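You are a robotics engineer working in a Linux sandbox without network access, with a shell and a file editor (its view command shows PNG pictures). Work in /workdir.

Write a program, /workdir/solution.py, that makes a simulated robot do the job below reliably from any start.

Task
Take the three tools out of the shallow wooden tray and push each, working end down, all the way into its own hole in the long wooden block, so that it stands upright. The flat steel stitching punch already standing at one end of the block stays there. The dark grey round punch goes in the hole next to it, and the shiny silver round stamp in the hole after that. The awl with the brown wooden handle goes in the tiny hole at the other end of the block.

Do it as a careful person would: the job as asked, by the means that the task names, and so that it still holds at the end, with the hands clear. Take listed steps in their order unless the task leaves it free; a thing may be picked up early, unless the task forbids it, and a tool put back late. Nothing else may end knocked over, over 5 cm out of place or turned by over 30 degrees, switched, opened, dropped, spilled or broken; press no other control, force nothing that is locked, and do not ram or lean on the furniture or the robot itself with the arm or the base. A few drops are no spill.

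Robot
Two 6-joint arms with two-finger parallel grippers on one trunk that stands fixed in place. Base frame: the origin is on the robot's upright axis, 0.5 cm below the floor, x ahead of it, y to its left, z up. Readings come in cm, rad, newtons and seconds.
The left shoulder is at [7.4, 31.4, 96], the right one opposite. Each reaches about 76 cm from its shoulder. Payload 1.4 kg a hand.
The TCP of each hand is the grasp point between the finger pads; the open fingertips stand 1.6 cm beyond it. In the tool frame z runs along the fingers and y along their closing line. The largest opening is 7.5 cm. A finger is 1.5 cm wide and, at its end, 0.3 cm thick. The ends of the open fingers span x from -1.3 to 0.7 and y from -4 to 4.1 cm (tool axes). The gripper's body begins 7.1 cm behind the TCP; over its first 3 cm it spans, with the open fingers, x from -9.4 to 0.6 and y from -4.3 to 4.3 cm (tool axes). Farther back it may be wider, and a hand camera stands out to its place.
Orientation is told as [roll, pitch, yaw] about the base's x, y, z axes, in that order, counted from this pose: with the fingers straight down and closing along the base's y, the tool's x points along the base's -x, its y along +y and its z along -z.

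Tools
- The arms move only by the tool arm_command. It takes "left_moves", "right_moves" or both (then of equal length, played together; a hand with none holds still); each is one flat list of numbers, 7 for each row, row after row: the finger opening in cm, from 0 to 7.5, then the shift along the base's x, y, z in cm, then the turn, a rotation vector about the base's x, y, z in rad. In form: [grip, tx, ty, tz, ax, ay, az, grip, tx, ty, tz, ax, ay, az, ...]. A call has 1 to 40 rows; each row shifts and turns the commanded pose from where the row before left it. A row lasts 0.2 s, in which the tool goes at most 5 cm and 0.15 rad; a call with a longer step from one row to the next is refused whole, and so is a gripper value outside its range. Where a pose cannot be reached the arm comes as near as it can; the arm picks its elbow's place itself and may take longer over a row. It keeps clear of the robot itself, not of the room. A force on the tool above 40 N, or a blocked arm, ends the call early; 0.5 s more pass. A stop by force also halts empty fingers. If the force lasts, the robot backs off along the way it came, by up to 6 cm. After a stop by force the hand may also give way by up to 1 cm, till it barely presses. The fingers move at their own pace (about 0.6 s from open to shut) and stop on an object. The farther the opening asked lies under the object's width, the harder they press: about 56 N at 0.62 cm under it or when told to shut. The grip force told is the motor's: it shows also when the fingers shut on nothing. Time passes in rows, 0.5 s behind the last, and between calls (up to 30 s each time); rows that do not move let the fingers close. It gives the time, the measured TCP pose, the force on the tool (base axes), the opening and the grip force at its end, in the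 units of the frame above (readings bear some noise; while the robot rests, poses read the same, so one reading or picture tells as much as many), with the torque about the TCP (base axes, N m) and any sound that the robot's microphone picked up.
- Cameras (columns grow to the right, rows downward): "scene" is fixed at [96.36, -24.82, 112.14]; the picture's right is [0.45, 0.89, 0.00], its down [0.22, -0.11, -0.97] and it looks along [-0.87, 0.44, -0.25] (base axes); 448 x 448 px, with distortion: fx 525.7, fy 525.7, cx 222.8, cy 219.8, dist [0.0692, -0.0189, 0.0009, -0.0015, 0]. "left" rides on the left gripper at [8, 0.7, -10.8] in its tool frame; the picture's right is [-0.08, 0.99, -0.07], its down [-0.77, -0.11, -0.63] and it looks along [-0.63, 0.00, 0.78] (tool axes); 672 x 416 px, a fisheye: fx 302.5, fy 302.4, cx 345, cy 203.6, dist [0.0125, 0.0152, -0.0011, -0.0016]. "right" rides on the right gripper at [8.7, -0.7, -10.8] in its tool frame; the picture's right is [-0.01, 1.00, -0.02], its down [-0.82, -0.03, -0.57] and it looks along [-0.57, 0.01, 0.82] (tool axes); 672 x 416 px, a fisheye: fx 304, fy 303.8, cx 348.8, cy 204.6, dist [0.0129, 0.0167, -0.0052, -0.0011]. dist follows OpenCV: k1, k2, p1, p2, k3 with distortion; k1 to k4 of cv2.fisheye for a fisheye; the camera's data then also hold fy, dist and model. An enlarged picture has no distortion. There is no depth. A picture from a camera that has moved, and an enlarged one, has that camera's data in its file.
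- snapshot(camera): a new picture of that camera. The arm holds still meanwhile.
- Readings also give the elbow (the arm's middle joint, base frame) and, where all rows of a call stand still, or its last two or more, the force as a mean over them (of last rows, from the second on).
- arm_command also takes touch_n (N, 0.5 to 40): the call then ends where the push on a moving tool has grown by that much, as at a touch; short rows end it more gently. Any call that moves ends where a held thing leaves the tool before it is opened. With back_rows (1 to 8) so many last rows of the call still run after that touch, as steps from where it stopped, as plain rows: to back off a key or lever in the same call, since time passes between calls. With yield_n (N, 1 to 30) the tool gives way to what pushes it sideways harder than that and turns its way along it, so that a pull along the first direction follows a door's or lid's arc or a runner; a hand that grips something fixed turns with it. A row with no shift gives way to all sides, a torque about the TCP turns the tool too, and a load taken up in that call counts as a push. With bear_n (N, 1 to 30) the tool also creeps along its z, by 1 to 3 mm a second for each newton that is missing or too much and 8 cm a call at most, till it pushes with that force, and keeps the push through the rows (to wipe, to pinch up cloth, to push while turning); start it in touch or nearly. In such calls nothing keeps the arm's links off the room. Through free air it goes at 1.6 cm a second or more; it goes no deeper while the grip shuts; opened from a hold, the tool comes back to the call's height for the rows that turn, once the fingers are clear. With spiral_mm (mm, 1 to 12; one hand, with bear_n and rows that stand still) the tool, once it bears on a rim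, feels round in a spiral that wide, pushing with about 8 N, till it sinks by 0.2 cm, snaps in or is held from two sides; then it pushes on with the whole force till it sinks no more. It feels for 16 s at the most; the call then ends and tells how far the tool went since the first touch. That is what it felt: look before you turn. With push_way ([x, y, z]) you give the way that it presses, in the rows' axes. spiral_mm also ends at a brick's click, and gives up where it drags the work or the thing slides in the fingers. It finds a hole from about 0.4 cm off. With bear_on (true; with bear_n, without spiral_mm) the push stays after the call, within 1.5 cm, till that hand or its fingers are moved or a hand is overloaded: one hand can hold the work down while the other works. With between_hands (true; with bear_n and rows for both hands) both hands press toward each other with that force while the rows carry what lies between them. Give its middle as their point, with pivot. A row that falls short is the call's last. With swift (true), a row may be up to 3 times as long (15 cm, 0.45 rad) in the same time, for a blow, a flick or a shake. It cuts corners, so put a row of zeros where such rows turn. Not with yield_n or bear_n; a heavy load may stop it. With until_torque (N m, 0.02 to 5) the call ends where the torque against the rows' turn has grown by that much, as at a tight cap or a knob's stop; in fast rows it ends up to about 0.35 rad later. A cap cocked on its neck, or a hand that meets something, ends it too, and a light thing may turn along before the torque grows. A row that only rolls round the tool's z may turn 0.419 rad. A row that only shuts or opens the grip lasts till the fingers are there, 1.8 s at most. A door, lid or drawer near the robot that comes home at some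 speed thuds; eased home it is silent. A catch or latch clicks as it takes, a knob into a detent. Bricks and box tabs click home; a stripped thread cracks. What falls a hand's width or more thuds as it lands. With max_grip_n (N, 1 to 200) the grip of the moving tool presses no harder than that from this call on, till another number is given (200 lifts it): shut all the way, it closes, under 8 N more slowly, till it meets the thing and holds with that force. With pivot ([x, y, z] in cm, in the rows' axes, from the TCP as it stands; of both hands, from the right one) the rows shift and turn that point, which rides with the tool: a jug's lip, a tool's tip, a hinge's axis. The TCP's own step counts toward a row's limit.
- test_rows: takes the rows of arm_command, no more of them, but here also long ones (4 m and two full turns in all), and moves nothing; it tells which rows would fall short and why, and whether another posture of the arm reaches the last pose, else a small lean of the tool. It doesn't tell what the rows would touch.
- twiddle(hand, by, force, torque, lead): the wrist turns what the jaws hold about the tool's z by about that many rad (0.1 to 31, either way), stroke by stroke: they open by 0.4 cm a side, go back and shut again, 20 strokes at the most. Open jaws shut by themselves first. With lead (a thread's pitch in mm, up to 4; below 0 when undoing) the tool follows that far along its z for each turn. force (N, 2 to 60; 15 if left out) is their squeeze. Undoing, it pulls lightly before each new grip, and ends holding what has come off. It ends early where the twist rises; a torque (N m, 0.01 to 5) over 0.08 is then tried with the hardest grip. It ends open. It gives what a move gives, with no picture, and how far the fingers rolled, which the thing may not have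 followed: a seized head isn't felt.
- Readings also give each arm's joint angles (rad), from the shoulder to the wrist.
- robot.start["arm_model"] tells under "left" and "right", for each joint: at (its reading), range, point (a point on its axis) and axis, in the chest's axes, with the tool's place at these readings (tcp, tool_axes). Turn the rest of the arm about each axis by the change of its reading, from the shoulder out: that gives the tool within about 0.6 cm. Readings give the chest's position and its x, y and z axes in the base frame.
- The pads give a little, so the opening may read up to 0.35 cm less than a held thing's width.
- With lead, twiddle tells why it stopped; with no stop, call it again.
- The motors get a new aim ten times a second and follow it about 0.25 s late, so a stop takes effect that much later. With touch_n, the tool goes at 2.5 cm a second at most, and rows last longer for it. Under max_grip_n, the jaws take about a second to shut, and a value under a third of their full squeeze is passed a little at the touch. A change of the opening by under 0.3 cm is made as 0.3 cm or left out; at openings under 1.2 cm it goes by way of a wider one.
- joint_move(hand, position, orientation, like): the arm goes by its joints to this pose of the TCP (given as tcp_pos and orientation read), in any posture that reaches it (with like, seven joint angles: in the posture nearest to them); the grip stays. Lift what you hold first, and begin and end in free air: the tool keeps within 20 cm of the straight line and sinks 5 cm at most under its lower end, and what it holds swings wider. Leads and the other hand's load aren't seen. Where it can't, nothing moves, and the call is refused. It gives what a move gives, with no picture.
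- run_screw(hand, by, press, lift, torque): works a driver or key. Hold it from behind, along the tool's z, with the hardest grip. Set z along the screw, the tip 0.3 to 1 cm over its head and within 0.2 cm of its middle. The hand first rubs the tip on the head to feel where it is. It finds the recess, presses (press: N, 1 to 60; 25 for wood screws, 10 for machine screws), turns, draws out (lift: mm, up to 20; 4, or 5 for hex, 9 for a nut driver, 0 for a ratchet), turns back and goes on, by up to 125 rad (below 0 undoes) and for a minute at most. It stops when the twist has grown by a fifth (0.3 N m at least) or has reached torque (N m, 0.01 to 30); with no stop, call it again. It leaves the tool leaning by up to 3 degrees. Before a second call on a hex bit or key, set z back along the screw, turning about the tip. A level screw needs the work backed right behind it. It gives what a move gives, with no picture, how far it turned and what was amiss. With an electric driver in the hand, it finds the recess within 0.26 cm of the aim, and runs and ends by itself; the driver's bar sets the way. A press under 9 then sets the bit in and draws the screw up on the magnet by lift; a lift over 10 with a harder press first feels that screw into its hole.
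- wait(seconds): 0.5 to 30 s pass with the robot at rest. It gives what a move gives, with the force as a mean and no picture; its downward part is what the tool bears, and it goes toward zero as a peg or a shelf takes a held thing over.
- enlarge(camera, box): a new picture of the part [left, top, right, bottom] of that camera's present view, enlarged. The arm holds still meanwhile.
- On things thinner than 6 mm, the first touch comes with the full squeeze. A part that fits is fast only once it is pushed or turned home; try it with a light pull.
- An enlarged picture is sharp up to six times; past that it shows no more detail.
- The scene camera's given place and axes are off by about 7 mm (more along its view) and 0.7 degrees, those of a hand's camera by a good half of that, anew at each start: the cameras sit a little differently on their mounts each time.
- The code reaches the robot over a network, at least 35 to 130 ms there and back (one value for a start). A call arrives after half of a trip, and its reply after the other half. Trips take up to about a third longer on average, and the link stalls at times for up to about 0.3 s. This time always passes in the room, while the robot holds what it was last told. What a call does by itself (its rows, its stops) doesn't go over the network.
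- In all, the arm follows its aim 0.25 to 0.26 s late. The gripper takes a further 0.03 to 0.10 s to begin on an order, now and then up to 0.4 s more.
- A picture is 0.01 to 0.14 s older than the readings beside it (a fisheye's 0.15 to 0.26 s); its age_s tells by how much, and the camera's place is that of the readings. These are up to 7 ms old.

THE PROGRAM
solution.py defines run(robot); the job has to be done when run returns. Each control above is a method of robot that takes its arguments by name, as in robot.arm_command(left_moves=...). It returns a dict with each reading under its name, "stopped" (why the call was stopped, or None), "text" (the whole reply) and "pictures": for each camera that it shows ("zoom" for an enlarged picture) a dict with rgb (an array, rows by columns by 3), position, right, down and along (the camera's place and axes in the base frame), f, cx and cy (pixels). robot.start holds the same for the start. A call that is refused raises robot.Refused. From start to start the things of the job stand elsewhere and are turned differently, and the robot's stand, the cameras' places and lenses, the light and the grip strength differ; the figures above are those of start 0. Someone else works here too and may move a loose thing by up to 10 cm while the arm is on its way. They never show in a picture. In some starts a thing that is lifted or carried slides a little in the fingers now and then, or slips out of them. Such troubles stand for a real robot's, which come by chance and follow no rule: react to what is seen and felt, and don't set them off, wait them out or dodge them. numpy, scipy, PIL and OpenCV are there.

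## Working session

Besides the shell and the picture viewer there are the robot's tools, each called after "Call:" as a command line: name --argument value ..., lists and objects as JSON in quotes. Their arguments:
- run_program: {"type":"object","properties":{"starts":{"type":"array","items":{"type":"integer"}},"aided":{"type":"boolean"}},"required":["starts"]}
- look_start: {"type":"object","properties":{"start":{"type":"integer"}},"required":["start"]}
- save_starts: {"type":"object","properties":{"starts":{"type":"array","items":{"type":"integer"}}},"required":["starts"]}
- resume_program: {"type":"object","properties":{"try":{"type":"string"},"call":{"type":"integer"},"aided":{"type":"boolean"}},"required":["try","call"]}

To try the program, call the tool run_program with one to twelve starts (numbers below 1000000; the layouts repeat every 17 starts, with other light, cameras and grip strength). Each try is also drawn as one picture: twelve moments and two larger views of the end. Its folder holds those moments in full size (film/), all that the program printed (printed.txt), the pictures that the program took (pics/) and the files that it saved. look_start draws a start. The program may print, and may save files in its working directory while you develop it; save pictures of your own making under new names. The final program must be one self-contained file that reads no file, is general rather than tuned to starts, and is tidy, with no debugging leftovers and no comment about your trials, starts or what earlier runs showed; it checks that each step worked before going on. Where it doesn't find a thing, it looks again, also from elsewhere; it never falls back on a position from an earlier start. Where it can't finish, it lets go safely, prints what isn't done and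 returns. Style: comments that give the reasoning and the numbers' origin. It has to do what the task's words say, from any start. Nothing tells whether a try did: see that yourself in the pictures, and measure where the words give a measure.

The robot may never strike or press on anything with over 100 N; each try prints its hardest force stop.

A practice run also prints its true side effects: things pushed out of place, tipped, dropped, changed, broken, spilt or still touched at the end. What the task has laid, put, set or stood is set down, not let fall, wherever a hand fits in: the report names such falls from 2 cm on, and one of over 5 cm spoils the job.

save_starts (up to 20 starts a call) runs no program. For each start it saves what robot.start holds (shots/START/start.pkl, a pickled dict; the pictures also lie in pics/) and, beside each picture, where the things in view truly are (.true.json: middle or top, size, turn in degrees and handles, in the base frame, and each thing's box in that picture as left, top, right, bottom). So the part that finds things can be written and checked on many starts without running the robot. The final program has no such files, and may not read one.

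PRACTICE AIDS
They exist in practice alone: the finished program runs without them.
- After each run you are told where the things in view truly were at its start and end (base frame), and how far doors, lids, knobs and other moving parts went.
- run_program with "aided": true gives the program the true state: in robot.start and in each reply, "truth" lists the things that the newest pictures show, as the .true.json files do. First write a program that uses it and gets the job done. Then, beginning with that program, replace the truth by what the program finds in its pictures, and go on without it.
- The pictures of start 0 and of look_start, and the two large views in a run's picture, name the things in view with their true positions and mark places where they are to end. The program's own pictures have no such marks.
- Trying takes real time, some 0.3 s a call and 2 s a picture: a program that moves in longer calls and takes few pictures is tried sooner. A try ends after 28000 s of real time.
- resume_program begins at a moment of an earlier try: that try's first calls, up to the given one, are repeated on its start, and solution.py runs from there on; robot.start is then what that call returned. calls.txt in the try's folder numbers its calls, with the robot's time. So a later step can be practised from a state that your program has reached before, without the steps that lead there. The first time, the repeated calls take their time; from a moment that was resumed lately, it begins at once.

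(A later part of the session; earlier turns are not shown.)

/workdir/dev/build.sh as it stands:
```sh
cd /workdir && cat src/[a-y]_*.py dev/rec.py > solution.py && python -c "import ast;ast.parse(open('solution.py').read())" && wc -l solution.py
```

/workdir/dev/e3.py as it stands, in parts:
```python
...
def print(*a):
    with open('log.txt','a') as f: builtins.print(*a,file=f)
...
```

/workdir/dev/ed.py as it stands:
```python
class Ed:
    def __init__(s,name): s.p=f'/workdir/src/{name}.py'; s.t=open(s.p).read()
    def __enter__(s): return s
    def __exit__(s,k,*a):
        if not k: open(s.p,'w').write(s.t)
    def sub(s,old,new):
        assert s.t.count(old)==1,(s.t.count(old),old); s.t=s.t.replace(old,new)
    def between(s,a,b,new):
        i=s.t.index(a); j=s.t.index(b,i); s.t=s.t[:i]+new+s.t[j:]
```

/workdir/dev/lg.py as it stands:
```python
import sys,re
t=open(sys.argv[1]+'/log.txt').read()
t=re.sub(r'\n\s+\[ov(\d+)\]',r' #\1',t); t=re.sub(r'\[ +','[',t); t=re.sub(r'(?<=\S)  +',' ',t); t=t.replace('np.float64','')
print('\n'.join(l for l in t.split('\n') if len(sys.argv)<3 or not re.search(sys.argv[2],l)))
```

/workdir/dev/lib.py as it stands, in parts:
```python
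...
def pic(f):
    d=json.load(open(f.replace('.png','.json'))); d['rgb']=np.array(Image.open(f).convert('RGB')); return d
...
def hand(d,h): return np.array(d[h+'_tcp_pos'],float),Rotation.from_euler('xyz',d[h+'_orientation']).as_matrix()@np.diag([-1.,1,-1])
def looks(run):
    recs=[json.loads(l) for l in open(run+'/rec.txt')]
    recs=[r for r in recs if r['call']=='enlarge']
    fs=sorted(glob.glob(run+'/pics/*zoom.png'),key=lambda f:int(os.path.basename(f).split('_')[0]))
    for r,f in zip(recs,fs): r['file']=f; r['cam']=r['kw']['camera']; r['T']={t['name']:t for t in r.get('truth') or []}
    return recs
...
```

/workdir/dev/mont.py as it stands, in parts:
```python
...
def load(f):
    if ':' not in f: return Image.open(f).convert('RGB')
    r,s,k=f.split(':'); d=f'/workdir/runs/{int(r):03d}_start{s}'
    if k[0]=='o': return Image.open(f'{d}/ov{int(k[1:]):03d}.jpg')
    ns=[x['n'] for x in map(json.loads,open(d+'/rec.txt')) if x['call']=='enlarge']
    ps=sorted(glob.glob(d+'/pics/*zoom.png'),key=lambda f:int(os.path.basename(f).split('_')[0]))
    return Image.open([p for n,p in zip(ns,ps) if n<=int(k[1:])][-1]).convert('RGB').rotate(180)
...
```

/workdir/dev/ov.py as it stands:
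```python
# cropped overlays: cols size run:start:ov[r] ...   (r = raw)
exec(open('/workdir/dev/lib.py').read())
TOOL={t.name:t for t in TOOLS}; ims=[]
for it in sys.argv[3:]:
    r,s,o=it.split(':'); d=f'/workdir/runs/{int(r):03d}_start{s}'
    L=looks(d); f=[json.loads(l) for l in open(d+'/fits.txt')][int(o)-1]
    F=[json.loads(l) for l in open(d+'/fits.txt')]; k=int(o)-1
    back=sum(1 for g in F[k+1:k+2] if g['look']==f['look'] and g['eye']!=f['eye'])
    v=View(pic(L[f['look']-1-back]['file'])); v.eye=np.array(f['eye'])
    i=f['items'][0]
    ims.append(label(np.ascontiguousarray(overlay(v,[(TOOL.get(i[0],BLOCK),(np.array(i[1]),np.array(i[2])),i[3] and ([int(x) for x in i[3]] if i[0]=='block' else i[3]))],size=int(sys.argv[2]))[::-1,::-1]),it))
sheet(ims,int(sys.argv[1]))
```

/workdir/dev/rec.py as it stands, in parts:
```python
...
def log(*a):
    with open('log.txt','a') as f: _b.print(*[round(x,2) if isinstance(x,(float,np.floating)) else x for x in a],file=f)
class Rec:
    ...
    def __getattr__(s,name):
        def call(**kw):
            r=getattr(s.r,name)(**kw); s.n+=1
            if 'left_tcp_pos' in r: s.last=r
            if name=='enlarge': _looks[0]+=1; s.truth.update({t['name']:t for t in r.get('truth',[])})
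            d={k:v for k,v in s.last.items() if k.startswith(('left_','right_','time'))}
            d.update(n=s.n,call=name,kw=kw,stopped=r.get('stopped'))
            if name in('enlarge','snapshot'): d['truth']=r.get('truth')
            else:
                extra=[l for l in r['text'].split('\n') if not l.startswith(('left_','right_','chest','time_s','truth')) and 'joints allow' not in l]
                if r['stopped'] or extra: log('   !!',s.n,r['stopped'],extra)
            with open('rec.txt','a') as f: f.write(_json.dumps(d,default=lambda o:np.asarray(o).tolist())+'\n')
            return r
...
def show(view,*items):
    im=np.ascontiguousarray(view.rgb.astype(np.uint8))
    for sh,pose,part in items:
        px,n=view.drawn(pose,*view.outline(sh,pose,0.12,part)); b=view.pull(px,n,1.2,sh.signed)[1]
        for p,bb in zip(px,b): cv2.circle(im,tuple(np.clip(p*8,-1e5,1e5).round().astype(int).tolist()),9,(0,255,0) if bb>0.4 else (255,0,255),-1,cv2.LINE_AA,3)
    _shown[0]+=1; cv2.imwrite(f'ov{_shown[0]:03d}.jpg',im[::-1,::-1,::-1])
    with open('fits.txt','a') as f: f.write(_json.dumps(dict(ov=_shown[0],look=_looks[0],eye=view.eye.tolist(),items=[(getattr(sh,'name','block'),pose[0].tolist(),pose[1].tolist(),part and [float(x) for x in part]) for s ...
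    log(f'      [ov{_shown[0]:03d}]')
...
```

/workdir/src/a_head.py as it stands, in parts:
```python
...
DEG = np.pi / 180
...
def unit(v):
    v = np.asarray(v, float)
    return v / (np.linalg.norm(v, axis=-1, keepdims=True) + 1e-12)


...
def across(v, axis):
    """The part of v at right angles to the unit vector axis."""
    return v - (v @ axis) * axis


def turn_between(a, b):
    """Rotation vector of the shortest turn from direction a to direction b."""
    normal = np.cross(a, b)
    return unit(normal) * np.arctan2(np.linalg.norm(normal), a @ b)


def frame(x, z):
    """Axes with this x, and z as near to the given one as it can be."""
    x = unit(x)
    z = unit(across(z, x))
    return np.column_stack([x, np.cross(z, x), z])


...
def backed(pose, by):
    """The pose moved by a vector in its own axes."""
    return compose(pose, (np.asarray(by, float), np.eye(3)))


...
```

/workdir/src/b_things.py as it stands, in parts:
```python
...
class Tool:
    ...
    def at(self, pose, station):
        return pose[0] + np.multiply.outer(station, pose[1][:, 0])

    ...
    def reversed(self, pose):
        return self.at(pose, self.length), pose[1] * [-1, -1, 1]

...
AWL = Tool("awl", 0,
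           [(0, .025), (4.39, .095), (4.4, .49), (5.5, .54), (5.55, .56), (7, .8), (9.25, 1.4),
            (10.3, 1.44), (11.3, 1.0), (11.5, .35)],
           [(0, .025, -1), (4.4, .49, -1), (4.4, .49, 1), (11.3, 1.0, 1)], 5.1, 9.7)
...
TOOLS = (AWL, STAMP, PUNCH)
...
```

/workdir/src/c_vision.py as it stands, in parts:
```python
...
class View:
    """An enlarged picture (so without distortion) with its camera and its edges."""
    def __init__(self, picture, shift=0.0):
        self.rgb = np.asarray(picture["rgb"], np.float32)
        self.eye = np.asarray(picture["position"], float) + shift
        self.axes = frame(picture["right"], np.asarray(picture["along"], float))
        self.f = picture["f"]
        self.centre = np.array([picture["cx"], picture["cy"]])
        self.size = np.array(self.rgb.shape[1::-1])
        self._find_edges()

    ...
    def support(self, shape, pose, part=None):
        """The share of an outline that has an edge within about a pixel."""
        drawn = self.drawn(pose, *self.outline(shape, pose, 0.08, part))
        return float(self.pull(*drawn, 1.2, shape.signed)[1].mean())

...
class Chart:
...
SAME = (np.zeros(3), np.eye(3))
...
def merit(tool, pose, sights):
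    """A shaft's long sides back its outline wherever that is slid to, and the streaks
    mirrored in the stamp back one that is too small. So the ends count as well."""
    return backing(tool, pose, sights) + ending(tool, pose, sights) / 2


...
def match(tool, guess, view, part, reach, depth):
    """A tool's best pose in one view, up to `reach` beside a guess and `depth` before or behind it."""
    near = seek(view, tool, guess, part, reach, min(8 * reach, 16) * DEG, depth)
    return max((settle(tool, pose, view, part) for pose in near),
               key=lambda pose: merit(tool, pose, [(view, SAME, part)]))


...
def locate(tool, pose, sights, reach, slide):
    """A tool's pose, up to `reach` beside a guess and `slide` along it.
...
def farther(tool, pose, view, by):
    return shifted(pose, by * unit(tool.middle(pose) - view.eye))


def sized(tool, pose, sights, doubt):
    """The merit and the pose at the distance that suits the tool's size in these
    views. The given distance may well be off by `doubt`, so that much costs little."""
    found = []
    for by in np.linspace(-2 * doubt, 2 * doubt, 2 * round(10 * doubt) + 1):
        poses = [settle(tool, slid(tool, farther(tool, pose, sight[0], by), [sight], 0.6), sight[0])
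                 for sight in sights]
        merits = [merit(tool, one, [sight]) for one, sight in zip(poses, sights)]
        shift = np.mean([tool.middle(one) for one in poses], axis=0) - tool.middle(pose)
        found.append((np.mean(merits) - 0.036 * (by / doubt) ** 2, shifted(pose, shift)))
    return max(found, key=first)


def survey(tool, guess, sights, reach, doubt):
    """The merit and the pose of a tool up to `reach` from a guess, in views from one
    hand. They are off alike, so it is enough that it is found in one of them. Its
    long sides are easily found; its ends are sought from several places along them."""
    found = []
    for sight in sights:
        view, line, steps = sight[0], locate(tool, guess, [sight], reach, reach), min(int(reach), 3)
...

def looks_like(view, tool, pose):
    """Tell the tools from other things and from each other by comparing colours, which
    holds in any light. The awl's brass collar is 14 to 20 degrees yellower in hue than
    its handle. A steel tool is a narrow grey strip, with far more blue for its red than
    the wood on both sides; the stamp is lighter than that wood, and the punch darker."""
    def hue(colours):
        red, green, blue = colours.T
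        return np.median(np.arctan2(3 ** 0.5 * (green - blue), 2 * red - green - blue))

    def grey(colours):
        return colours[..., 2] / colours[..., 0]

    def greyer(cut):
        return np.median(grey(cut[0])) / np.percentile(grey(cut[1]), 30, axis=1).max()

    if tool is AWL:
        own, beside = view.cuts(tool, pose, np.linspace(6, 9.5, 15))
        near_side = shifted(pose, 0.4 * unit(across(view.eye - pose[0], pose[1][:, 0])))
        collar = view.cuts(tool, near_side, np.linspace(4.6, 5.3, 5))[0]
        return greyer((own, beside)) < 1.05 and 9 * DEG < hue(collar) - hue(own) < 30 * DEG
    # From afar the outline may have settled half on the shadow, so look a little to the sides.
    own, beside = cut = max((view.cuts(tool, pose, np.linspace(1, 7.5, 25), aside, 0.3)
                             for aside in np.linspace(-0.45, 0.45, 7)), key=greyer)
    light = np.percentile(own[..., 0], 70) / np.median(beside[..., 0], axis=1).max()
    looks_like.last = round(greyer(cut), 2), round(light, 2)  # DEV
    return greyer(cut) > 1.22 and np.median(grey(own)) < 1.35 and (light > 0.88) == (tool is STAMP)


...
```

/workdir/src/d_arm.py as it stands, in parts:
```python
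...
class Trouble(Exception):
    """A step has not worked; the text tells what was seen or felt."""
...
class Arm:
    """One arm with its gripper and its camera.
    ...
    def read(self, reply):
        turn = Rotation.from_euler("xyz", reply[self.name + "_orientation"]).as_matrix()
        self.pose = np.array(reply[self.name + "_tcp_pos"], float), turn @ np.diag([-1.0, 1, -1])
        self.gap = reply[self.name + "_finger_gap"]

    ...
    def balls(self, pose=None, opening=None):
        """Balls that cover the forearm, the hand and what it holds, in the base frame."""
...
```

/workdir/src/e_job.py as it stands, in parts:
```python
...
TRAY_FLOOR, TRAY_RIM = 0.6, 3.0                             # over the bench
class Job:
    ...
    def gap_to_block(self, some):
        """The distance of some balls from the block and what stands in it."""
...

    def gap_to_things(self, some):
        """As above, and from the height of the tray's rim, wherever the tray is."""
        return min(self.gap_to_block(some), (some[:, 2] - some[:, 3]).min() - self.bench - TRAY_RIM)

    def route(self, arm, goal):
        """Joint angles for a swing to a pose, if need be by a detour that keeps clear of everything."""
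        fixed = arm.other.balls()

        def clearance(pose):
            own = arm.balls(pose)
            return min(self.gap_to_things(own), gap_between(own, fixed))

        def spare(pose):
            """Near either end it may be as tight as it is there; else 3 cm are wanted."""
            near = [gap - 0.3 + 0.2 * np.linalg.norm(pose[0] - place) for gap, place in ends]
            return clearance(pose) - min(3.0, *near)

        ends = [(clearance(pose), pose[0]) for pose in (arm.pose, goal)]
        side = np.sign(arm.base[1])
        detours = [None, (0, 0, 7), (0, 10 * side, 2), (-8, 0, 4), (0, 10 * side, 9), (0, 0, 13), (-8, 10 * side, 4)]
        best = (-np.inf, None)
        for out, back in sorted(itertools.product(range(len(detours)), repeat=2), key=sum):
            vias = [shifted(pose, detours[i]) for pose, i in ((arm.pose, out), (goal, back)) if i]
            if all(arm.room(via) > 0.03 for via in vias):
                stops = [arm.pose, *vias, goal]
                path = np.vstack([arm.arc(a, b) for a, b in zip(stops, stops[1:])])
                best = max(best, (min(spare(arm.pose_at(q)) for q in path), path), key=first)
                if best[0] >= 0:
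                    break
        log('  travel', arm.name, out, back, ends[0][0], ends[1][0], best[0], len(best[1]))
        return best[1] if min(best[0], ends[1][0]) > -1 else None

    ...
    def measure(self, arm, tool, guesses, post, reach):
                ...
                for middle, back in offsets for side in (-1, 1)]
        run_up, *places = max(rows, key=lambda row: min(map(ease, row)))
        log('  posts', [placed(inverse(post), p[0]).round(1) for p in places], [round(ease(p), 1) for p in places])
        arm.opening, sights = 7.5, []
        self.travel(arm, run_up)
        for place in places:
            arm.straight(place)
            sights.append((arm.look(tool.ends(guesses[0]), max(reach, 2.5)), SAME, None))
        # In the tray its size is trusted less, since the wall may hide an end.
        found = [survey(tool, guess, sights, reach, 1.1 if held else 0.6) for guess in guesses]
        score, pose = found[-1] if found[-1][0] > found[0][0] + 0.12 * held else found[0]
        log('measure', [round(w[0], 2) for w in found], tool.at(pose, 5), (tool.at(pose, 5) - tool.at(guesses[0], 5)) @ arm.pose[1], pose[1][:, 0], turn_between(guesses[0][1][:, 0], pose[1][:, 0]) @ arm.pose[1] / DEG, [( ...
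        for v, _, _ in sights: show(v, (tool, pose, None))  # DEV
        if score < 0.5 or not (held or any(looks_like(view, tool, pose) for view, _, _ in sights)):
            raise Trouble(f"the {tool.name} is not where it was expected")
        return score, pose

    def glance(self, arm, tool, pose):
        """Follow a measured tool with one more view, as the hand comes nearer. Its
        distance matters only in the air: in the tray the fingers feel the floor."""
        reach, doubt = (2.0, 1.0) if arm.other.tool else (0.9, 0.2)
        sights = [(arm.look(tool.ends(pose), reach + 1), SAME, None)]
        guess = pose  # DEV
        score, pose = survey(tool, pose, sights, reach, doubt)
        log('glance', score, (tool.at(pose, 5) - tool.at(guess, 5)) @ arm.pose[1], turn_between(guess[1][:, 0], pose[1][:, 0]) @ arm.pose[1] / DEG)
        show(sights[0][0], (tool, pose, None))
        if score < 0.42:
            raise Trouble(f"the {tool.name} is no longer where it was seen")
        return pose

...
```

View /workdir/dev/m.png

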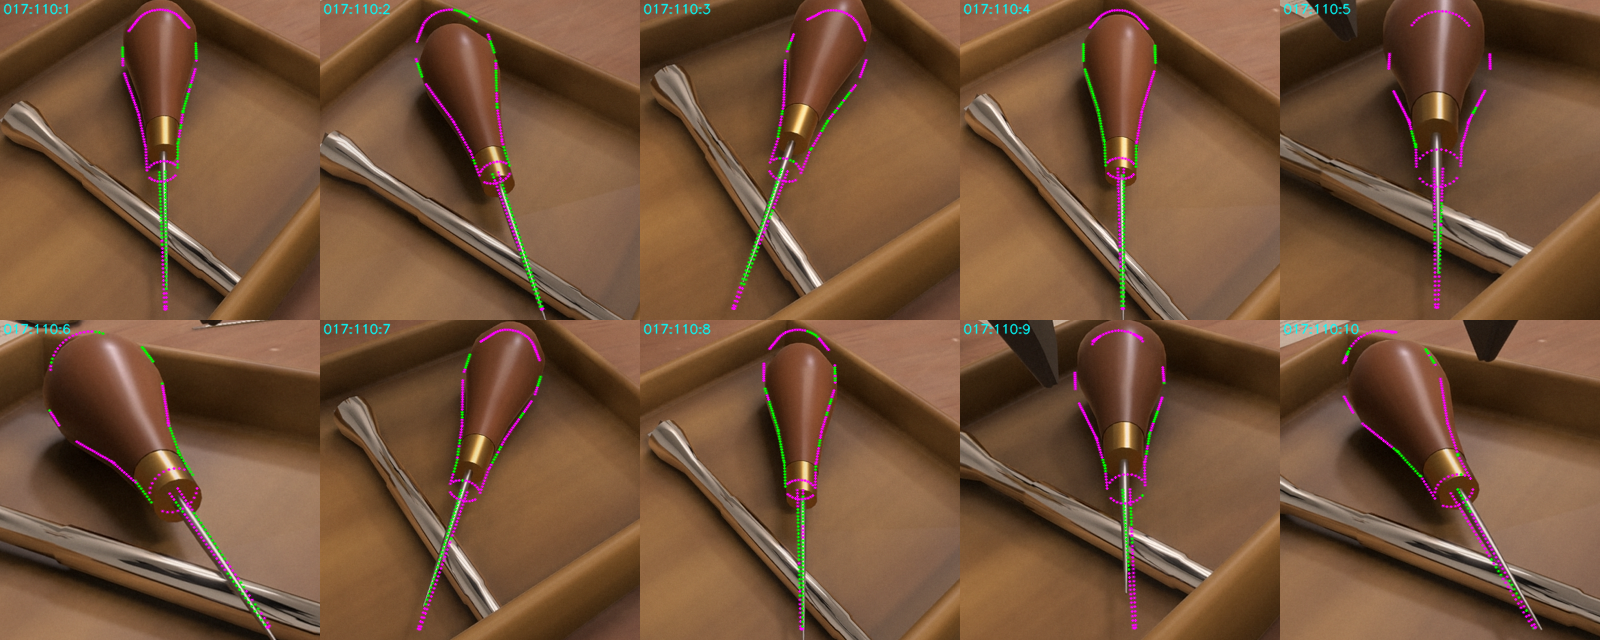

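```bash
cd /workdir && for s in 111 117 115; do python dev/lg.py runs/017_start$s 'travel|posts|block|pad|steer|sight|glance|take|down|handover|insertion|observer|inspect' | sed -n '/== round stamp/,/== round punch/p' | sed 's/np.float32//g' | cut -c1-200; done
```

```text
===== round stamp 145.4
    lying round stamp ((1.02), array([44.3, -1.6, 79.7])) ((0.94), array([44.3, -1.7, 79.6]))
  grasp left 3.5 (-1, -15) 0 0.65
  examine [(-105, 45)] 0.38
    lying round stamp ((1.05), array([44.1, -2.2, 80. ])) ((0.85), array([43.9, -1.6, 80.1]))
measure [(0.87), (0.86)] [44.08 -1.58 80.81] [-0.31 -0.48 0.72] [-0.95 0.31 -0.07] [-4.52 -0.54 -1.49] [((1.67), (1.0)), ((1.6), (1.05))] #021 #022
  grasp left 3.5 (-1, -15) 0 0.61
measure [(0.94)] [44.24 -1.4 80.25] [0.05 0.23 0.56] [-0.94 0.33 -0.02] [0.23 2.67 1.19] [((1.42), (1.26)), ((1.62), (1.49))] #023 #024
  grasp left 3.5 (-1, -15) 0 0.62
   !! 86 stopped in row 13 (left hand): the held thing left the tool; the commanded pose is now the measured one ['heard: thud', 'stopped in row 13 (left hand): the held thing left the tool; the comma
TROUBLE 86 194.7 the round stamp has slipped out of the fingers
    lying round stamp ((0.83), array([43.5, -6.8, 79.3]))
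  grasp left 3.5 (1, 25) 0 0.78
  examine [(-75, 55)] 0.35
    lying round stamp ((0.92), array([44.1, -7. , 79.3])) ((0.91), array([43.3, -5.7, 80.8]))
measure [(0.94), (0.89)] [43.58 -6.02 80.54] [-0.07 -0.45 0.83] [-1. -0.09 -0.04] [-1.77 -0.33 -0.85] [((1.48), (1.16)), ((1.55), (1.17))] #026 #027
  grasp left 3.5 (-1, -20) 0 0.47
measure [(0.97)] [43.54 -5.73 80.53] [0.02 0.29 0.01] [-1. -0.09 -0.01] [0.01 1.56 0.03] [((1.6), (1.2)), ((1.75), (1.49))] #028 #029
  grasp left 3.5 (-1, -20) 0 0.5
measure [(0.98), (0.8)] [42.39 -4.01 98.22] [-2.59 -0.96 -1.7 ] [-0.86 0.13 0.49] [-1.56 -4.53 1.14] [] #031 #032
===== round punch 320.5
===== round stamp 153.9
    lying round stamp ((1.09), array([47.6, -2.3, 78.9])) ((1.06), array([47.7, -2.7, 78.7]))
  grasp left 3.5 (-1, -15) 0 0.34
  examine [(-90, 45)] 0.4
    lying round stamp ((1.06), array([46.2, -1.9, 80.9])) ((0.97), array([45.9, -1.6, 80.5]))
measure [(0.98), (0.94)] [46.33 -2.18 81.06] [-0.27 -0.09 0.03] [-0.97 0.22 -0.03] [1.35 0.32 0.64] [((1.91), (0.98)), ((1.83), (0.99))] #021 #022
  grasp left 3.5 (-1, -15) 0 0.34
measure [(1.04)] [46.57 -1.51 81.01] [-0.07 0.71 0.07] [-0.97 0.23 -0.02] [0.07 0.77 0.3 ] [((1.57), (1.16)), ((1.88), (1.33))] #023 #024
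  grasp left 3.5 (-1, -15) 0 0.38
measure [(1.01), (0.87)] [45.61 -1.24 95.66] [-0.87 -0.1 -1.33] [-0.94 0.19 0.29] [0.42 -2.58 -0.27] [] #026 #027
===== round punch 282.5
===== round stamp 148.9
    lying round stamp ((0.9), array([43.1, 32.1, 80.8])) ((0.88), array([42.9, 32.3, 80.6]))
  grasp left 3.5 (-1, 0) 0 0.58
  examine [(-75, 65)] 0.31
    lying round stamp ((1.03), array([43.5, 31.1, 80. ])) ((0.99), array([42.6, 32. , 82.4]))
measure [(1.0), (0.9)] [43.08 31.79 82.2 ] [-0.24 -0.43 0.22] [-0.96 -0.27 0.01] [1.03 0.08 0.48] [((1.5), (1.29)), ((1.56), (1.49))] #021 #022
  grasp left 3.5 (-1, 0) 0 0.57
measure [(1.21)] [42.98 31.73 82.27] [0.11 -0.03 -0.07] [-0.96 -0.27 0.01] [-0. -0.07 -0.01] [((1.63), (1.31)), ((1.75), (1.55))] #023 #024
  grasp left 3.5 (-1, 0) 0 0.57
measure [(0.8), (0.68)] [44.92 18.75 97.91] [0.04 1.4 -0.36] [-0.41 -0.81 0.41] [-3.74 2.25 3.16] [] #026 #027
===== round punch 271.4
```

```bash
cd /workdir && python dev/ov.py 4 400 017:111:21 017:111:22 017:111:26 017:111:27 017:117:21 017:117:22 017:115:21 017:115:22
```

```text
(no output)
```

View /workdir/dev/m.png

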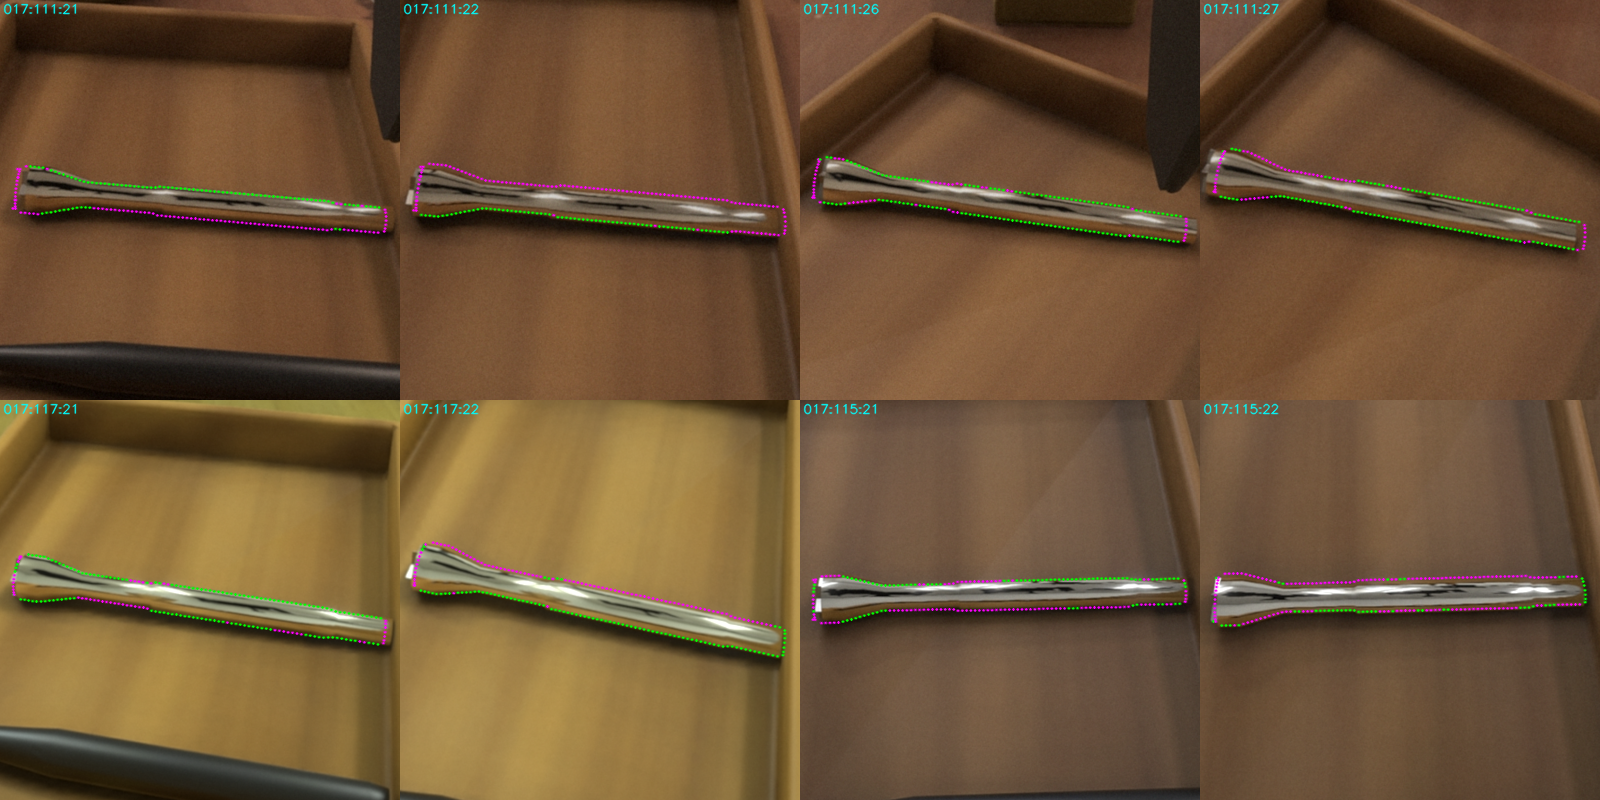

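```bash
cd /workdir && cat > dev/t21.py <<'E'
# direction test on all measure pairs
exec(open('/workdir/dev/lib.py').read())
TOOL={t.name:t for t in TOOLS}
out=[]
for d in sorted(sum([glob.glob(f'/workdir/runs/{r}') for r in sys.argv[2:]],[])):
    L=looks(d); F=[json.loads(l) for l in open(d+'/fits.txt')]
    for a,b in zip(F,F[1:]):
        if len(a['items'])==1 and len(b['items'])==1 and a['look']==b['look'] and a['items'][0][0]==b['items'][0][0]!='block':
            tool=TOOL[a['items'][0][0]]
            pose=np.array(a['items'][0][1]),np.array(a['items'][0][2])
            if tool is AWL: continue
            air=pose[0][2]>86
            sights=[];files=[]
            for f,r in ((a,L[a['look']-2]),(b,L[a['look']-1])):
                v=View(pic(r['file'])); v.eye=np.array(f['eye']); sights.append((v,SAME,None)); files.append((r['file'],v.eye))
            found=[survey(tool,g,sights,1.5,1.1 if air else .6) for g in (pose,tool.reversed(pose))]
            out.append((d[-12:],a['ov'],tool.name,air,files,found))
pickle.dump(out,open(sys.argv[1],'wb'))
E
(python dev/t21.py dev/dir_a.pkl '017_*' '015_*' & python dev/t21.py dev/dir_b.pkl '016_*' '014_*'; wait); ls -la dev/*.pkl
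```

```text
Still running in the background as job /tmp/bash_jobs.1000/3ac36c0e2d73 (pid 6160).
```

```bash
cd /workdir && python - <<'E'
import json,numpy as np,sys
np.set_printoptions(precision=2,suppress=True,linewidth=200)
for l in open('runs/017_start109/rec.txt'):
    d=json.loads(l)
    if 183<=d['n']<=196:
        print(d['n'],d['call'],d['time_s'],list(d['kw'])[0],'L',d['left_tcp_pos'],d['left_finger_gap'],'R',d['right_tcp_pos'],d['right_orientation'],d['right_joint angles'],d['right_elbow'])
E
grep -a "robot's body" runs/*/log.txt | cut -c1-420
```

```text
183 arm_command 442.9 left_moves L [45.27, 11.54, 89.89] 0.91 R [40.26, -20.03, 94.11] [-0.047, -0.604, -0.101] [0.377, 0.016, 0.0, 2.025, 0.572, 1.878, 0.41] [8.3, -29.11, 122.4]
184 arm_command 447.7 left_moves L [43.89, 13.0, 94.08] 0.91 R [40.26, -20.03, 94.11] [-0.047, -0.604, -0.101] [0.377, 0.016, 0.0, 2.025, 0.572, 1.878, 0.41] [8.3, -29.11, 122.4]
185 arm_command 455.6 right_moves L [43.87, 12.99, 94.07] 0.91 R [29.44, 9.63, 91.89] [1.314, -0.703, -1.414] [1.365, 0.438, 0.0, 2.094, -0.164, 2.866, 1.628] [8.72, -17.09, 119.89]
186 arm_command 457.0 left_moves L [43.92, 13.25, 94.21] 0.91 R [29.46, 9.64, 91.9] [1.316, -0.702, -1.415] [1.363, 0.438, 0.0, 2.098, -0.175, 2.866, 1.623] [8.72, -17.09, 119.89]
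187 arm_command 458.1 right_moves L [43.92, 13.25, 94.21] 0.91 R [29.36, 10.09, 91.72] [1.323, -0.695, -1.414] [1.368, 0.452, 0.0, 2.094, -0.208, 2.868, 1.609] [8.7, -16.72, 119.7]
188 arm_command 459.1 right_moves L [43.92, 13.25, 94.21] 0.91 R [29.35, 10.35, 91.67] [1.327, -0.7, -1.414] [1.37, 0.461, 0.0, 2.086, -0.213, 2.869, 1.6] [8.7, -16.51, 119.6]
189 enlarge 459.1 camera L [43.92, 13.25, 94.21] 0.91 R [29.35, 10.35, 91.67] [1.327, -0.7, -1.414] [1.37, 0.461, 0.0, 2.086, -0.213, 2.869, 1.6] [8.7, -16.51, 119.6]
190 arm_command 461.7 right_moves L [43.92, 13.25, 94.21] 0.91 R [30.42, 16.45, 97.0] [1.351, -0.695, -1.43] [1.377, 0.546, 0.0, 1.721, 0.026, 2.885, 1.571] [9.0, -14.59, 118.6]
191 enlarge 461.7 camera L [43.92, 13.25, 94.21] 0.91 R [30.42, 16.45, 97.0] [1.351, -0.695, -1.43] [1.377, 0.546, 0.0, 1.721, 0.026, 2.885, 1.571] [9.0, -14.59, 118.6]
192 arm_command 473.6 right_moves L [43.92, 13.25, 94.21] 0.91 R [39.36, 11.3, 96.54] [1.216, -0.735, -1.337] [1.129, 0.464, 0.0, 1.836, -0.162, 2.641, 1.314] [11.89, -17.49, 119.6]
193 enlarge 473.6 camera L [43.92, 13.25, 94.21] 0.91 R [39.36, 11.3, 96.54] [1.216, -0.735, -1.337] [1.129, 0.464, 0.0, 1.836, -0.162, 2.641, 1.314] [11.89, -17.49, 119.6]
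194 arm_command 477.1 right_moves L [43.92, 13.25, 94.21] 0.91 R [41.82, 10.05, 96.32] [1.204, -0.735, -1.333] [1.065, 0.468, 0.0, 1.847, -0.215, 2.587, 1.262] [12.71, -17.8, 119.6]
195 arm_command 478.2 right_moves L [43.92, 13.25, 94.21] 0.91 R [41.83, 10.09, 96.41] [1.21, -0.731, -1.337] [1.065, 0.468, 0.0, 1.845, -0.22, 2.587, 1.262] [12.71, -17.8, 119.6]
196 arm_command 479.2 left_moves L [43.9, 13.2, 94.34] 2.71 R [41.83, 10.09, 96.41] [1.21, -0.731, -1.337] [1.065, 0.468, 0.0, 1.845, -0.22, 2.587, 1.262] [12.71, -17.8, 119.6]
runs/017_start109/log.txt:   !! 185 None ["right hand out of reach, approached as far as the arm can: row 35 (row 35: the arm would meet the robot's body; short by 0.6 cm and 0.0 rad)"]
runs/017_start109/log.txt:   !! 187 None ["right hand out of reach, approached as far as the arm can: row 2 (row 2: the arm would meet the robot's body; short by 0.9 cm and 0.017 rad)"]
runs/017_start109/log.txt:   !! 188 None ["right hand out of reach, approached as far as the arm can: row 2 (row 2: the arm would meet the robot's body; short by 0.6 cm and 0.017 rad)"]
```

```bash
cd /workdir && cat > dev/t22.py <<'E'
exec(open('/workdir/dev/lib.py').read())
TOOL={t.name:t for t in TOOLS}
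R=pickle.load(open('dev/dir_a.pkl','rb'))+pickle.load(open('dev/dir_b.pkl','rb'))
def pointing(tool,pose,view):
    pose=match(tool,pose,view,None,0.6,0)
    return max(view.support(tool,backed(pose,[s,0,0]),(0,2.2)) for s in np.arange(-.3,.31,.05)),merit(tool,pose,[(view,SAME,None)])
for air_ in (False,True):
  for nm in ('round stamp','round punch'):
    print('==',nm,air_); o=[]
    for d,ov,name,air,files,found in sorted(R,key=lambda r:r[:2]):
        if air!=air_ or name!=nm: continue
        tool=TOOL[name]; V=[]
        for f,e in files: v=View(pic(f)); v.eye=e; V.append(v)
        P=np.array([[pointing(tool,p,v) for v in V] for _,p in found]).mean(1)
        o.append(f"{d[:3]}:{d[-3:]}#{ov} d{found[0][0]-found[1][0]:+.2f} h{P[0,0]:.2f}/{P[1,0]:.2f}".replace('0.','.'))
    for i in range(0,len(o),5): print(' | '.join(o[i:i+5]))
E
python dev/t22.py; python - <<'E'
exec(open('/workdir/dev/lib.py').read())
class R: start=pickle.load(open('/workdir/shots/0/start.pkl','rb'))
a=Arm(R,'right')
for l in open('/workdir/runs/017_start109/rec.txt'):
    d=json.loads(l)
    if d['n'] in(185,188,190):
        b=a.balls(hand(d,'right'),7.5); g=np.hypot(b[:,0],b[:,1])-b[:,3]; print(g.min(),b[g.argmin()],b[b[:,3]>3])
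E
```

```text
== round stamp False
014:101#21 d+.20 h.89/.52 | 014:101#24 d+.28 h.90/.32 | 014:101#27 d+.29 h.87/.30 | 014:103#21 d+.30 h.74/.29 | 014:107#19 d+.22 h.68/.45
014:108#55 d+.28 h.73/.43 | 014:108#58 d+.18 h.78/.48 | 015:101#11 d+.13 h.85/.51 | 015:109#17 d+.18 h.82/.54 | 015:110#21 d+.05 h.76/.27
015:110#24 d+.08 h.56/.39 | 015:111#28 d-.05 h.29/.65 | 015:111#79 d+.11 h.75/.39 | 015:112#19 d+.15 h.81/.52 | 015:113#17 d+.19 h.93/.51
016:101#23 d+.16 h.86/.47 | 016:110#19 d+.07 h.78/.28 | 016:111#22 d-.09 h.26/.65 | 016:111#69 d+.11 h.34/.41 | 016:114#19 d+.11 h.82/.53
016:115#19 d+.17 h.81/.52 | 016:116#19 d+.11 h.81/.55 | 016:117#27 d-.09 h.30/.72 | 016:117#64 d+.13 h.79/.45 | 016:118#19 d+.14 h.82/.47
017:109#21 d+.24 h.87/.46 | 017:109#23 d+.23 h.84/.55 | 017:110#31 d+.14 h.79/.45 | 017:110#33 d+.06 h.73/.33 | 017:110#37 d+.20 h.89/.49
017:110#39 d+.08 h.57/.26 | 017:110#44 d+.15 h.89/.53 | 017:110#46 d+.07 h.62/.40 | 017:111#21 d+.03 h.63/.35 | 017:111#23 d+.02 h.75/.40
017:111#26 d+.05 h.77/.44 | 017:111#28 d+.23 h.77/.37 | 017:112#25 d+.26 h.78/.43 | 017:112#27 d+.20 h.80/.47 | 017:115#21 d+.09 h.58/.44
017:115#23 d+.21 h.78/.51 | 017:117#21 d+.04 h.73/.42 | 017:117#23 d+.08 h.84/.49
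== round punch False
014:101#52 d+.35 h.91/.44 | 014:101#78 d+.31 h.92/.41 | 014:103#41 d+.28 h.85/.28 | 014:103#44 d+.31 h.85/.33 | 014:107#37 d+.28 h.87/.40
014:107#40 d+.34 h.89/.43 | 014:108#86 d+.25 h.86/.44 | 014:108#89 d+.27 h.88/.42 | 015:101#27 d+.30 h.93/.48 | 015:101#30 d+.29 h.92/.39
015:101#33 d+.29 h.92/.42 | 015:101#36 d+.29 h.88/.31 | 015:101#39 d+.24 h.92/.38 | 015:101#42 d+.27 h.93/.36 | 015:109#35 d+.33 h.92/.51
015:110#46 d+.24 h.92/.34 | 015:111#61 d+.24 h.85/.18 | 015:112#37 d+.23 h.87/.33 | 015:113#31 d+.33 h.93/.54 | 016:101#39 d+.31 h.94/.37
016:110#40 d+.34 h.90/.30 | 016:111#51 d+.22 h.87/.32 | 016:114#37 d+.30 h.92/.44 | 016:115#39 d+.21 h.82/.47 | 016:115#42 d+.26 h.83/.38
016:116#35 d+.22 h.90/.39 | 016:117#42 d+.24 h.90/.31 | 016:118#35 d+.32 h.90/.33 | 017:109#42 d+.13 h.83/.37 | 017:109#44 d+.31 h.92/.44
017:109#47 d+.29 h.74/.48 | 017:109#49 d+.33 h.94/.50 | 017:109#52 d+.36 h.92/.44 | 017:109#54 d+.35 h.91/.56 | 017:110#64 d+.24 h.88/.42
017:110#66 d+.32 h.88/.29 | 017:111#46 d+.24 h.76/.36 | 017:111#48 d+.23 h.86/.37 | 017:112#45 d+.33 h.90/.44 | 017:112#47 d+.28 h.86/.34
017:115#41 d+.24 h.79/.51 | 017:115#43 d+.24 h.82/.43 | 017:117#41 d+.32 h.86/.44 | 017:117#43 d+.28 h.91/.36
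== round stamp True
014:101#30 d+.20 h.85/.36 | 014:103#24 d+.02 h.56/.41 | 014:107#22 d+.07 h.63/.23 | 014:108#61 d+.19 h.77/.41 | 015:101#14 d+.09 h.84/.32
015:109#20 d+.06 h.57/.50 | 015:110#27 d+.20 h.83/.54 | 015:111#31 d-.19 h.50/.66 | 015:111#34 d-.18 h.32/.75 | 015:111#37 d-.19 h.34/.74
015:111#40 d-.21 h.41/.66 | 015:111#43 d-.17 h.45/.76 | 015:111#46 d-.27 h.35/.70 | 015:111#49 d-.14 h.34/.67 | 015:111#52 d-.19 h.36/.73
015:111#55 d-.25 h.29/.75 | 015:111#58 d-.25 h.46/.76 | 015:111#82 d+.06 h.72/.38 | 015:112#22 d+.11 h.73/.41 | 015:113#20 d+.17 h.76/.40
016:101#26 d+.20 h.65/.31 | 016:110#23 d+.19 h.76/.40 | 016:111#25 d-.10 h.40/.69 | 016:111#28 d-.11 h.35/.58 | 016:114#22 d+.24 h.91/.33
016:115#22 d+.22 h.82/.45 | 016:116#22 d+.19 h.62/.41 | 016:117#30 d-.25 h.42/.78 | 016:117#33 d-.18 h.40/.80 | 016:117#36 d-.29 h.32/.82
016:117#39 d-.16 h.32/.79 | 016:117#67 d+.11 h.82/.37 | 016:118#22 d+.07 h.70/.23 | 017:109#26 d+.15 h.48/.38 | 017:109#29 d+.13 h.52/.45
017:110#49 d+.07 h.86/.46 | 017:111#31 d+.13 h.84/.59 | 017:112#30 d+.18 h.71/.33 | 017:115#26 d+.11 h.77/.41 | 017:117#26 d+.13 h.76/.46
== round punch True
014:101#55 d-.04 h.41/.38 | 014:101#57 d+.04 h.40/.25 | 014:101#59 d+.12 h.63/.61 | 014:101#61 d+.04 h.27/.71 | 014:101#63 d+.00 h.00/.00
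014:101#65 d+.01 h.00/.00 | 014:101#67 d-.16 h.18/.66 | 014:101#69 d+.05 h.38/.57 | 014:101#71 d+.42 h.81/.33 | 014:101#81 d+.28 h.99/.39
014:103#47 d+.27 h.60/.19 | 014:107#43 d+.09 h.74/.35 | 014:108#92 d+.37 h.89/.52 | 015:101#45 d+.19 h.99/.46 | 015:109#38 d+.38 h.72/.17
015:110#49 d+.32 h.98/.46 | 015:111#64 d+.28 h.96/.40 | 015:112#40 d+.25 h.85/.22 | 015:113#34 d+.23 h.89/.45 | 016:101#42 d+.26 h.96/.53
016:110#43 d+.32 h.99/.48 | 016:111#54 d+.24 h.92/.37 | 016:114#40 d+.33 h.80/.22 | 016:115#45 d+.36 h.92/.49 | 016:116#38 d+.33 h.87/.37
016:117#45 d+.35 h.94/.59 | 016:118#38 d+.31 h.92/.41 | 017:109#57 d+.32 h.70/.34 | 017:110#69 d+.24 h.99/.37 | 017:111#51 d+.26 h.96/.39
017:112#50 d+.13 h.77/.25 | 017:115#46 d+.27 h.93/.29 | 017:117#46 d+.33 h.91/.54
7.728207688752101 [ 11.81  -2.28 106.57   4.3 ] [[ 20.15   6.43  96.67   3.3 ]
 [ 16.72   6.46  97.35   3.4 ]
 [ 13.29   6.5   98.03   3.8 ]
 [  8.7  -17.1  119.91   4.3 ]
 [  9.48 -13.39 116.58   4.3 ]
 [ 10.26  -9.69 113.24   4.3 ]
 [ 11.03  -5.98 109.91   4.3 ]
 [ 11.81  -2.28 106.57   4.3 ]
 [ 12.59   1.42 103.24   4.3 ]
 [ 14.6   11.04 102.51   4.3 ]]
7.565730122085372 [ 11.72  -1.85 106.07   4.3 ] [[ 20.05   7.05  96.35   3.3 ]
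 [ 16.61   7.05  97.     3.4 ]
 [ 13.17   7.06  97.64   3.8 ]
 [  8.74 -16.5  119.63   4.3 ]
 [  9.49 -12.84 116.24   4.3 ]
 [ 10.23  -9.17 112.85   4.3 ]
 [ 10.98  -5.51 109.46   4.3 ]
 [ 11.72  -1.85 106.07   4.3 ]
 [ 12.46   1.81 102.68   4.3 ]
 [ 14.42  11.46 102.28   4.3 ]]
7.4360634747501075 [ 11.67  -1.21 111.92   4.3 ] [[ 21.04  13.12 101.49   3.3 ]
 [ 17.58  13.12 102.08   3.4 ]
 [ 14.13  13.13 102.66   3.8 ]
 [  9.04 -14.56 118.55   4.3 ]
 [  9.92 -10.11 116.34   4.3 ]
 [ 10.8   -5.66 114.13   4.3 ]
 [ 11.67  -1.21 111.92   4.3 ]
 [ 12.55   3.24 109.71   4.3 ]
 [ 13.43   7.69 107.5    4.3 ]
 [ 15.33  17.35 107.47   4.3 ]]
```

```bash
cd /workdir && python - <<'E'
exec(open('/workdir/dev/lib.py').read())
class R: start=pickle.load(open('/workdir/shots/0/start.pkl','rb'))
A={n:Arm(R,n) for n in('left','right')}
a=A['right']
for l in open('/workdir/runs/017_start109/rec.txt'):
    d=json.loads(l)
    if d['n'] in(185,187,188):
        b=a.balls(hand(d,'right'),7.5); print(b[b[:,3]==2.2])
# least x of low balls over all runs
o=[]
for f in glob.glob('/workdir/runs/01[3-7]*/rec.txt'):
    for l in open(f):
        d=json.loads(l)
        for n,a in A.items():
            if d['call']=='arm_command' and n+'_moves' in d['kw']:
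                b=a.balls(hand(d,n),7.5); b=b[b[:,2]-b[:,3]<92]
                if len(b): k=(b[:,0]-b[:,3]).argmin(); o.append((b[k,0]-b[k,3],f[-20:-8],d['n'],b[k]))
o.sort(key=first)
for x in o[:12]: print(*x)
E
```

```text
[[16.9  16.47 88.4   2.2 ]]
[[16.8  16.89 88.22  2.2 ]]
[[16.79 17.1  88.1   2.2 ]]
14.588197900993421 017_start109 188 [16.79 17.1  88.1   2.2 ]
14.602133493560988 017_start109 187 [16.8  16.89 88.22  2.2 ]
14.702212645961279 017_start109 185 [16.9  16.47 88.4   2.2 ]
15.725964185869632 017_start109 190 [17.93 23.23 93.26  2.2 ]
16.006315834013872 015_start109 197 [18.21  6.9  94.02  2.2 ]
18.366878678929996 015_start111 194 [20.57 -6.2  92.51  2.2 ]
18.54538215952309 015_start111 208 [20.75 -3.19 93.61  2.2 ]
18.55393256303991 015_start111 220 [20.75 -7.49 92.2   2.2 ]
18.669343025091596 015_start111 207 [20.87 -3.62 92.31  2.2 ]
18.81831937721656 015_start111 195 [21.02 -5.51 93.78  2.2 ]
18.84576330011514 015_start111 221 [21.05 -6.75 93.68  2.2 ]
19.69156014846418 014_start107 134 [21.89 13.55 90.94  2.2 ]
```

```bash
cd /workdir && python - <<'E'
exec(open('dev/ed.py').read())
with Ed('c_vision') as e:
    e.between('''    found = []
    for sight in sights:
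        view, line, steps''','def looks_like','''    found, steps = [], min(int(reach), 3)
    for sight in sights:
        view, line = sight[0], locate(tool, guess, [sight], reach, reach)
        near = (match(tool, backed(line, [s, 0, 0]), view, None, 0.6, 2 * doubt) for s in range(-steps, steps + 1))
        pose = max(near, key=lambda pose: merit(tool, pose, [sight]))
        # Back to the line's distance: what the size tells is weighed afterwards.
        toward, middle = across(line[0] - view.eye, line[1][:, 0]), tool.middle(pose)
        pose = farther(tool, pose, view, (line[0] - middle) @ toward / (unit(middle - view.eye) @ toward))
        found.append(sized(tool, locate(tool, pose, sights, 1.0, 0.3), sights, doubt))
    score, (tip, axes) = max(found, key=first)
    return score, (tip, frame(axes[:, 0], guess[1][:, 2]))      # not spun, so a grasp planned on it holds


def pointing(view, tool, pose):
    """How well the shape of the working end alone is backed: the shaft fits either way round."""
    return max(view.support(tool, backed(pose, [s, 0, 0]), (0, 2.2)) for s in np.linspace(-0.3, 0.3, 13))


''')
with Ed('e_job') as e:
    e.between('''        # In the tray its size is trusted less''','    def glance','''        found = []
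        for index, guess in enumerate(guesses):
            # In the tray its size is trusted less, since the wall may hide an end.
            score, pose = survey(tool, guess, sights, reach, 1.1 if held else 0.6)
            fits = [(view, tool, match(tool, pose, view, None, 1.2, 0)) for view, _, _ in sights]
            # A held tool has been examined before, and a finger may hide its working end.
            rank = score + np.mean([pointing(*one) for one in fits]) - 0.2 * held * index
            found.append((rank, score, pose, fits))
        _, score, pose, fits = max(found, key=first)
        log('measure', [round(w[1], 2) for w in found], [round(w[0], 2) for w in found], tool.at(pose, 5), (tool.at(pose, 5) - tool.at(guesses[0], 5)) @ arm.pose[1], pose[1][:, 0], turn_between(guesses[0][1][:, 0], pose[1][:, 0]) @ arm.pose[1] / DEG, [(looks_like(*one), looks_like.last)[1] for one in fits if not held])
        for v, _, _ in sights: show(v, (tool, pose, None))  # DEV
        if score < 0.5 or not (held or any(looks_like(*one) for one in fits)):
            raise Trouble(f"the {tool.name} is not where it was expected")
        return score, pose

''')
    e.between('''    def gap_to_things''','    def route','''    def gap_to_things(self, some):
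        """As above, and from the height of the tray's rim, wherever the tray is, and from
        the robot's own stand, which reaches 14 cm ahead and 90 cm up."""
        x, _, z, radii = some.T
        gaps = np.minimum(z - self.bench - TRAY_RIM, np.maximum(x - 14, z - 90)) - radii
        return min(self.gap_to_block(some), gaps.min())

''')
with Ed('c_vision') as e:
    e.sub('''        return greyer((own, beside)) < 1.05''','''        looks_like.last = float(round(greyer((own, beside)), 2)), float(round((hue(collar) - hue(own)) / DEG))  # DEV
        return greyer((own, beside)) < 1.05''')
    e.sub("looks_like.last = round(greyer(cut), 2), round(light, 2)","looks_like.last = round(float(greyer(cut)), 2), round(float(light), 2)")
E
sed -i "s/and 'joints allow' not in l\]/and 'joints allow' not in l and 'stops so far' not in l]/" dev/rec.py
sh dev/build.sh; cat dev/st.py; grep -ah "^measure" runs/017_*/log.txt | sed 's/np.float32//g' | grep -o '\[((.*' | tr -d '()[] ' | tr '\n' ' '
```

```text
1587 solution.py
# compact per-run statistics
import sys,glob,re
import numpy as np
for d in sorted(sum([glob.glob(f'/workdir/runs/{r}_start*') for r in sys.argv[1:]],[]),key=lambda d:(d.split('_')[0],int(d.split('start')[1]))):
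    try: t=open(d+'/log.txt').read().replace('np.float64','')
    except Exception: continue
    print(d.split('/')[-1],'cal',re.findall(r'calibrate (\S+)',t),re.findall(r'END.*',t))
    for part in t.split('=====')[1:]:
        o=[part.split('\n')[0].split()[-2][:5].ljust(5)]; S=[]
        for l in part.split('\n'):
            n=[float(x) for x in re.findall(r'-?\d+\.?\d*',l)]; l=l.strip()
            if l.startswith('measure'): o.append('M'+'/'.join(re.findall(r'([1-9]?\.\d+)',l.split(']')[0])))
            elif l.startswith('glance'): o.append(f'G{n[0]:.2f}'.replace('0.','.'))
            elif l.startswith('down'): o.append(f'd{n[2]:.1f}')
            elif l.startswith('take'): o.append(f'{l[5].upper()}{n[0]:.2f}')
            elif l.startswith('steer'): o.append('h' if n[0]>0 else 'i' if n[0]>-2 else 'P')
            elif l.startswith('sight'): S.append(n)
            elif l.startswith('inspect'): o.append(f'I{n[0]:.2f}'.replace('0.','.'))
            elif l.startswith('lay'): o.append('LAY')
            elif l.startswith('TROUBLE'): o.append('<<'+l.split()[1]+' '+re.sub(r'\b(the|round|is|it|was|has|where)\b ?','',' '.join(l.split()[3:]))[:38]+'>>')
            elif l.startswith('!!'): o.append('{'+('slip' if 'left the tool' in l else l[3:150])+'}')
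        B=[float(x) for x in re.findall(r'  block \w+ (\S+)',part)]
        if S: S0=np.array([s[:8] for s in S]); o.append(f'| S{S0[:,6:8].mean(1).min():.2f} B{min(B):.2f} z{S0[-1,2]:.1f} lean{np.degrees(np.hypot(*S0[-1,3:5])):.0f}')
        print('   ',re.sub(r'(?<=[hiP]) (?=[hiP]\b)','',' '.join(o)))
1.47,1.05,1.42,1.01 1.47,1.24,1.61,1.38 1.69,0.48,1.66,0.39 1.6,0.5,1.81,0.49 1.69,0.41,1.64,0.58 1.57,0.72,1.78,0.47 1.67,0.64,1.64,0.63 1.68,0.53,1.93,0.49 1.37,0.89,1.59,1.03 1.82,1.01,1.91,1.13 1.34,0.92,1.6,1.03 1.3,1.16,1.36,1.29 1.29,0.91,1.52,1.01 1.81,1.12,1.72,1.03 1.72,0.78,1.69,0.62 1.78,0.34,1.99,0.42 1.67,1.0,1.6,1.05 1.42,1.26,1.62,1.49 1.48,1.16,1.55,1.17 1.6,1.2,1.75,1.49 1.82,0.4,1.85,0.42 1.64,0.52,1.89,0.54 1.73,1.03,1.77,1.2 1.52,1.09,1.74,1.38 2.02,0.5,2.1,0.53 1.6,0.54,1.92,0.51 1.5,1.29,1.56,1.49 1.63,1.31,1.75,1.55 1.64,0.85,1.73,0.81 1.73,0.72,1.94,0.51 1.91,0.98,1.83,0.99 1.57,1.16,1.88,1.33 2.2,0.63,2.09,0.43 1.72,0.69,2.07,0.54 
```

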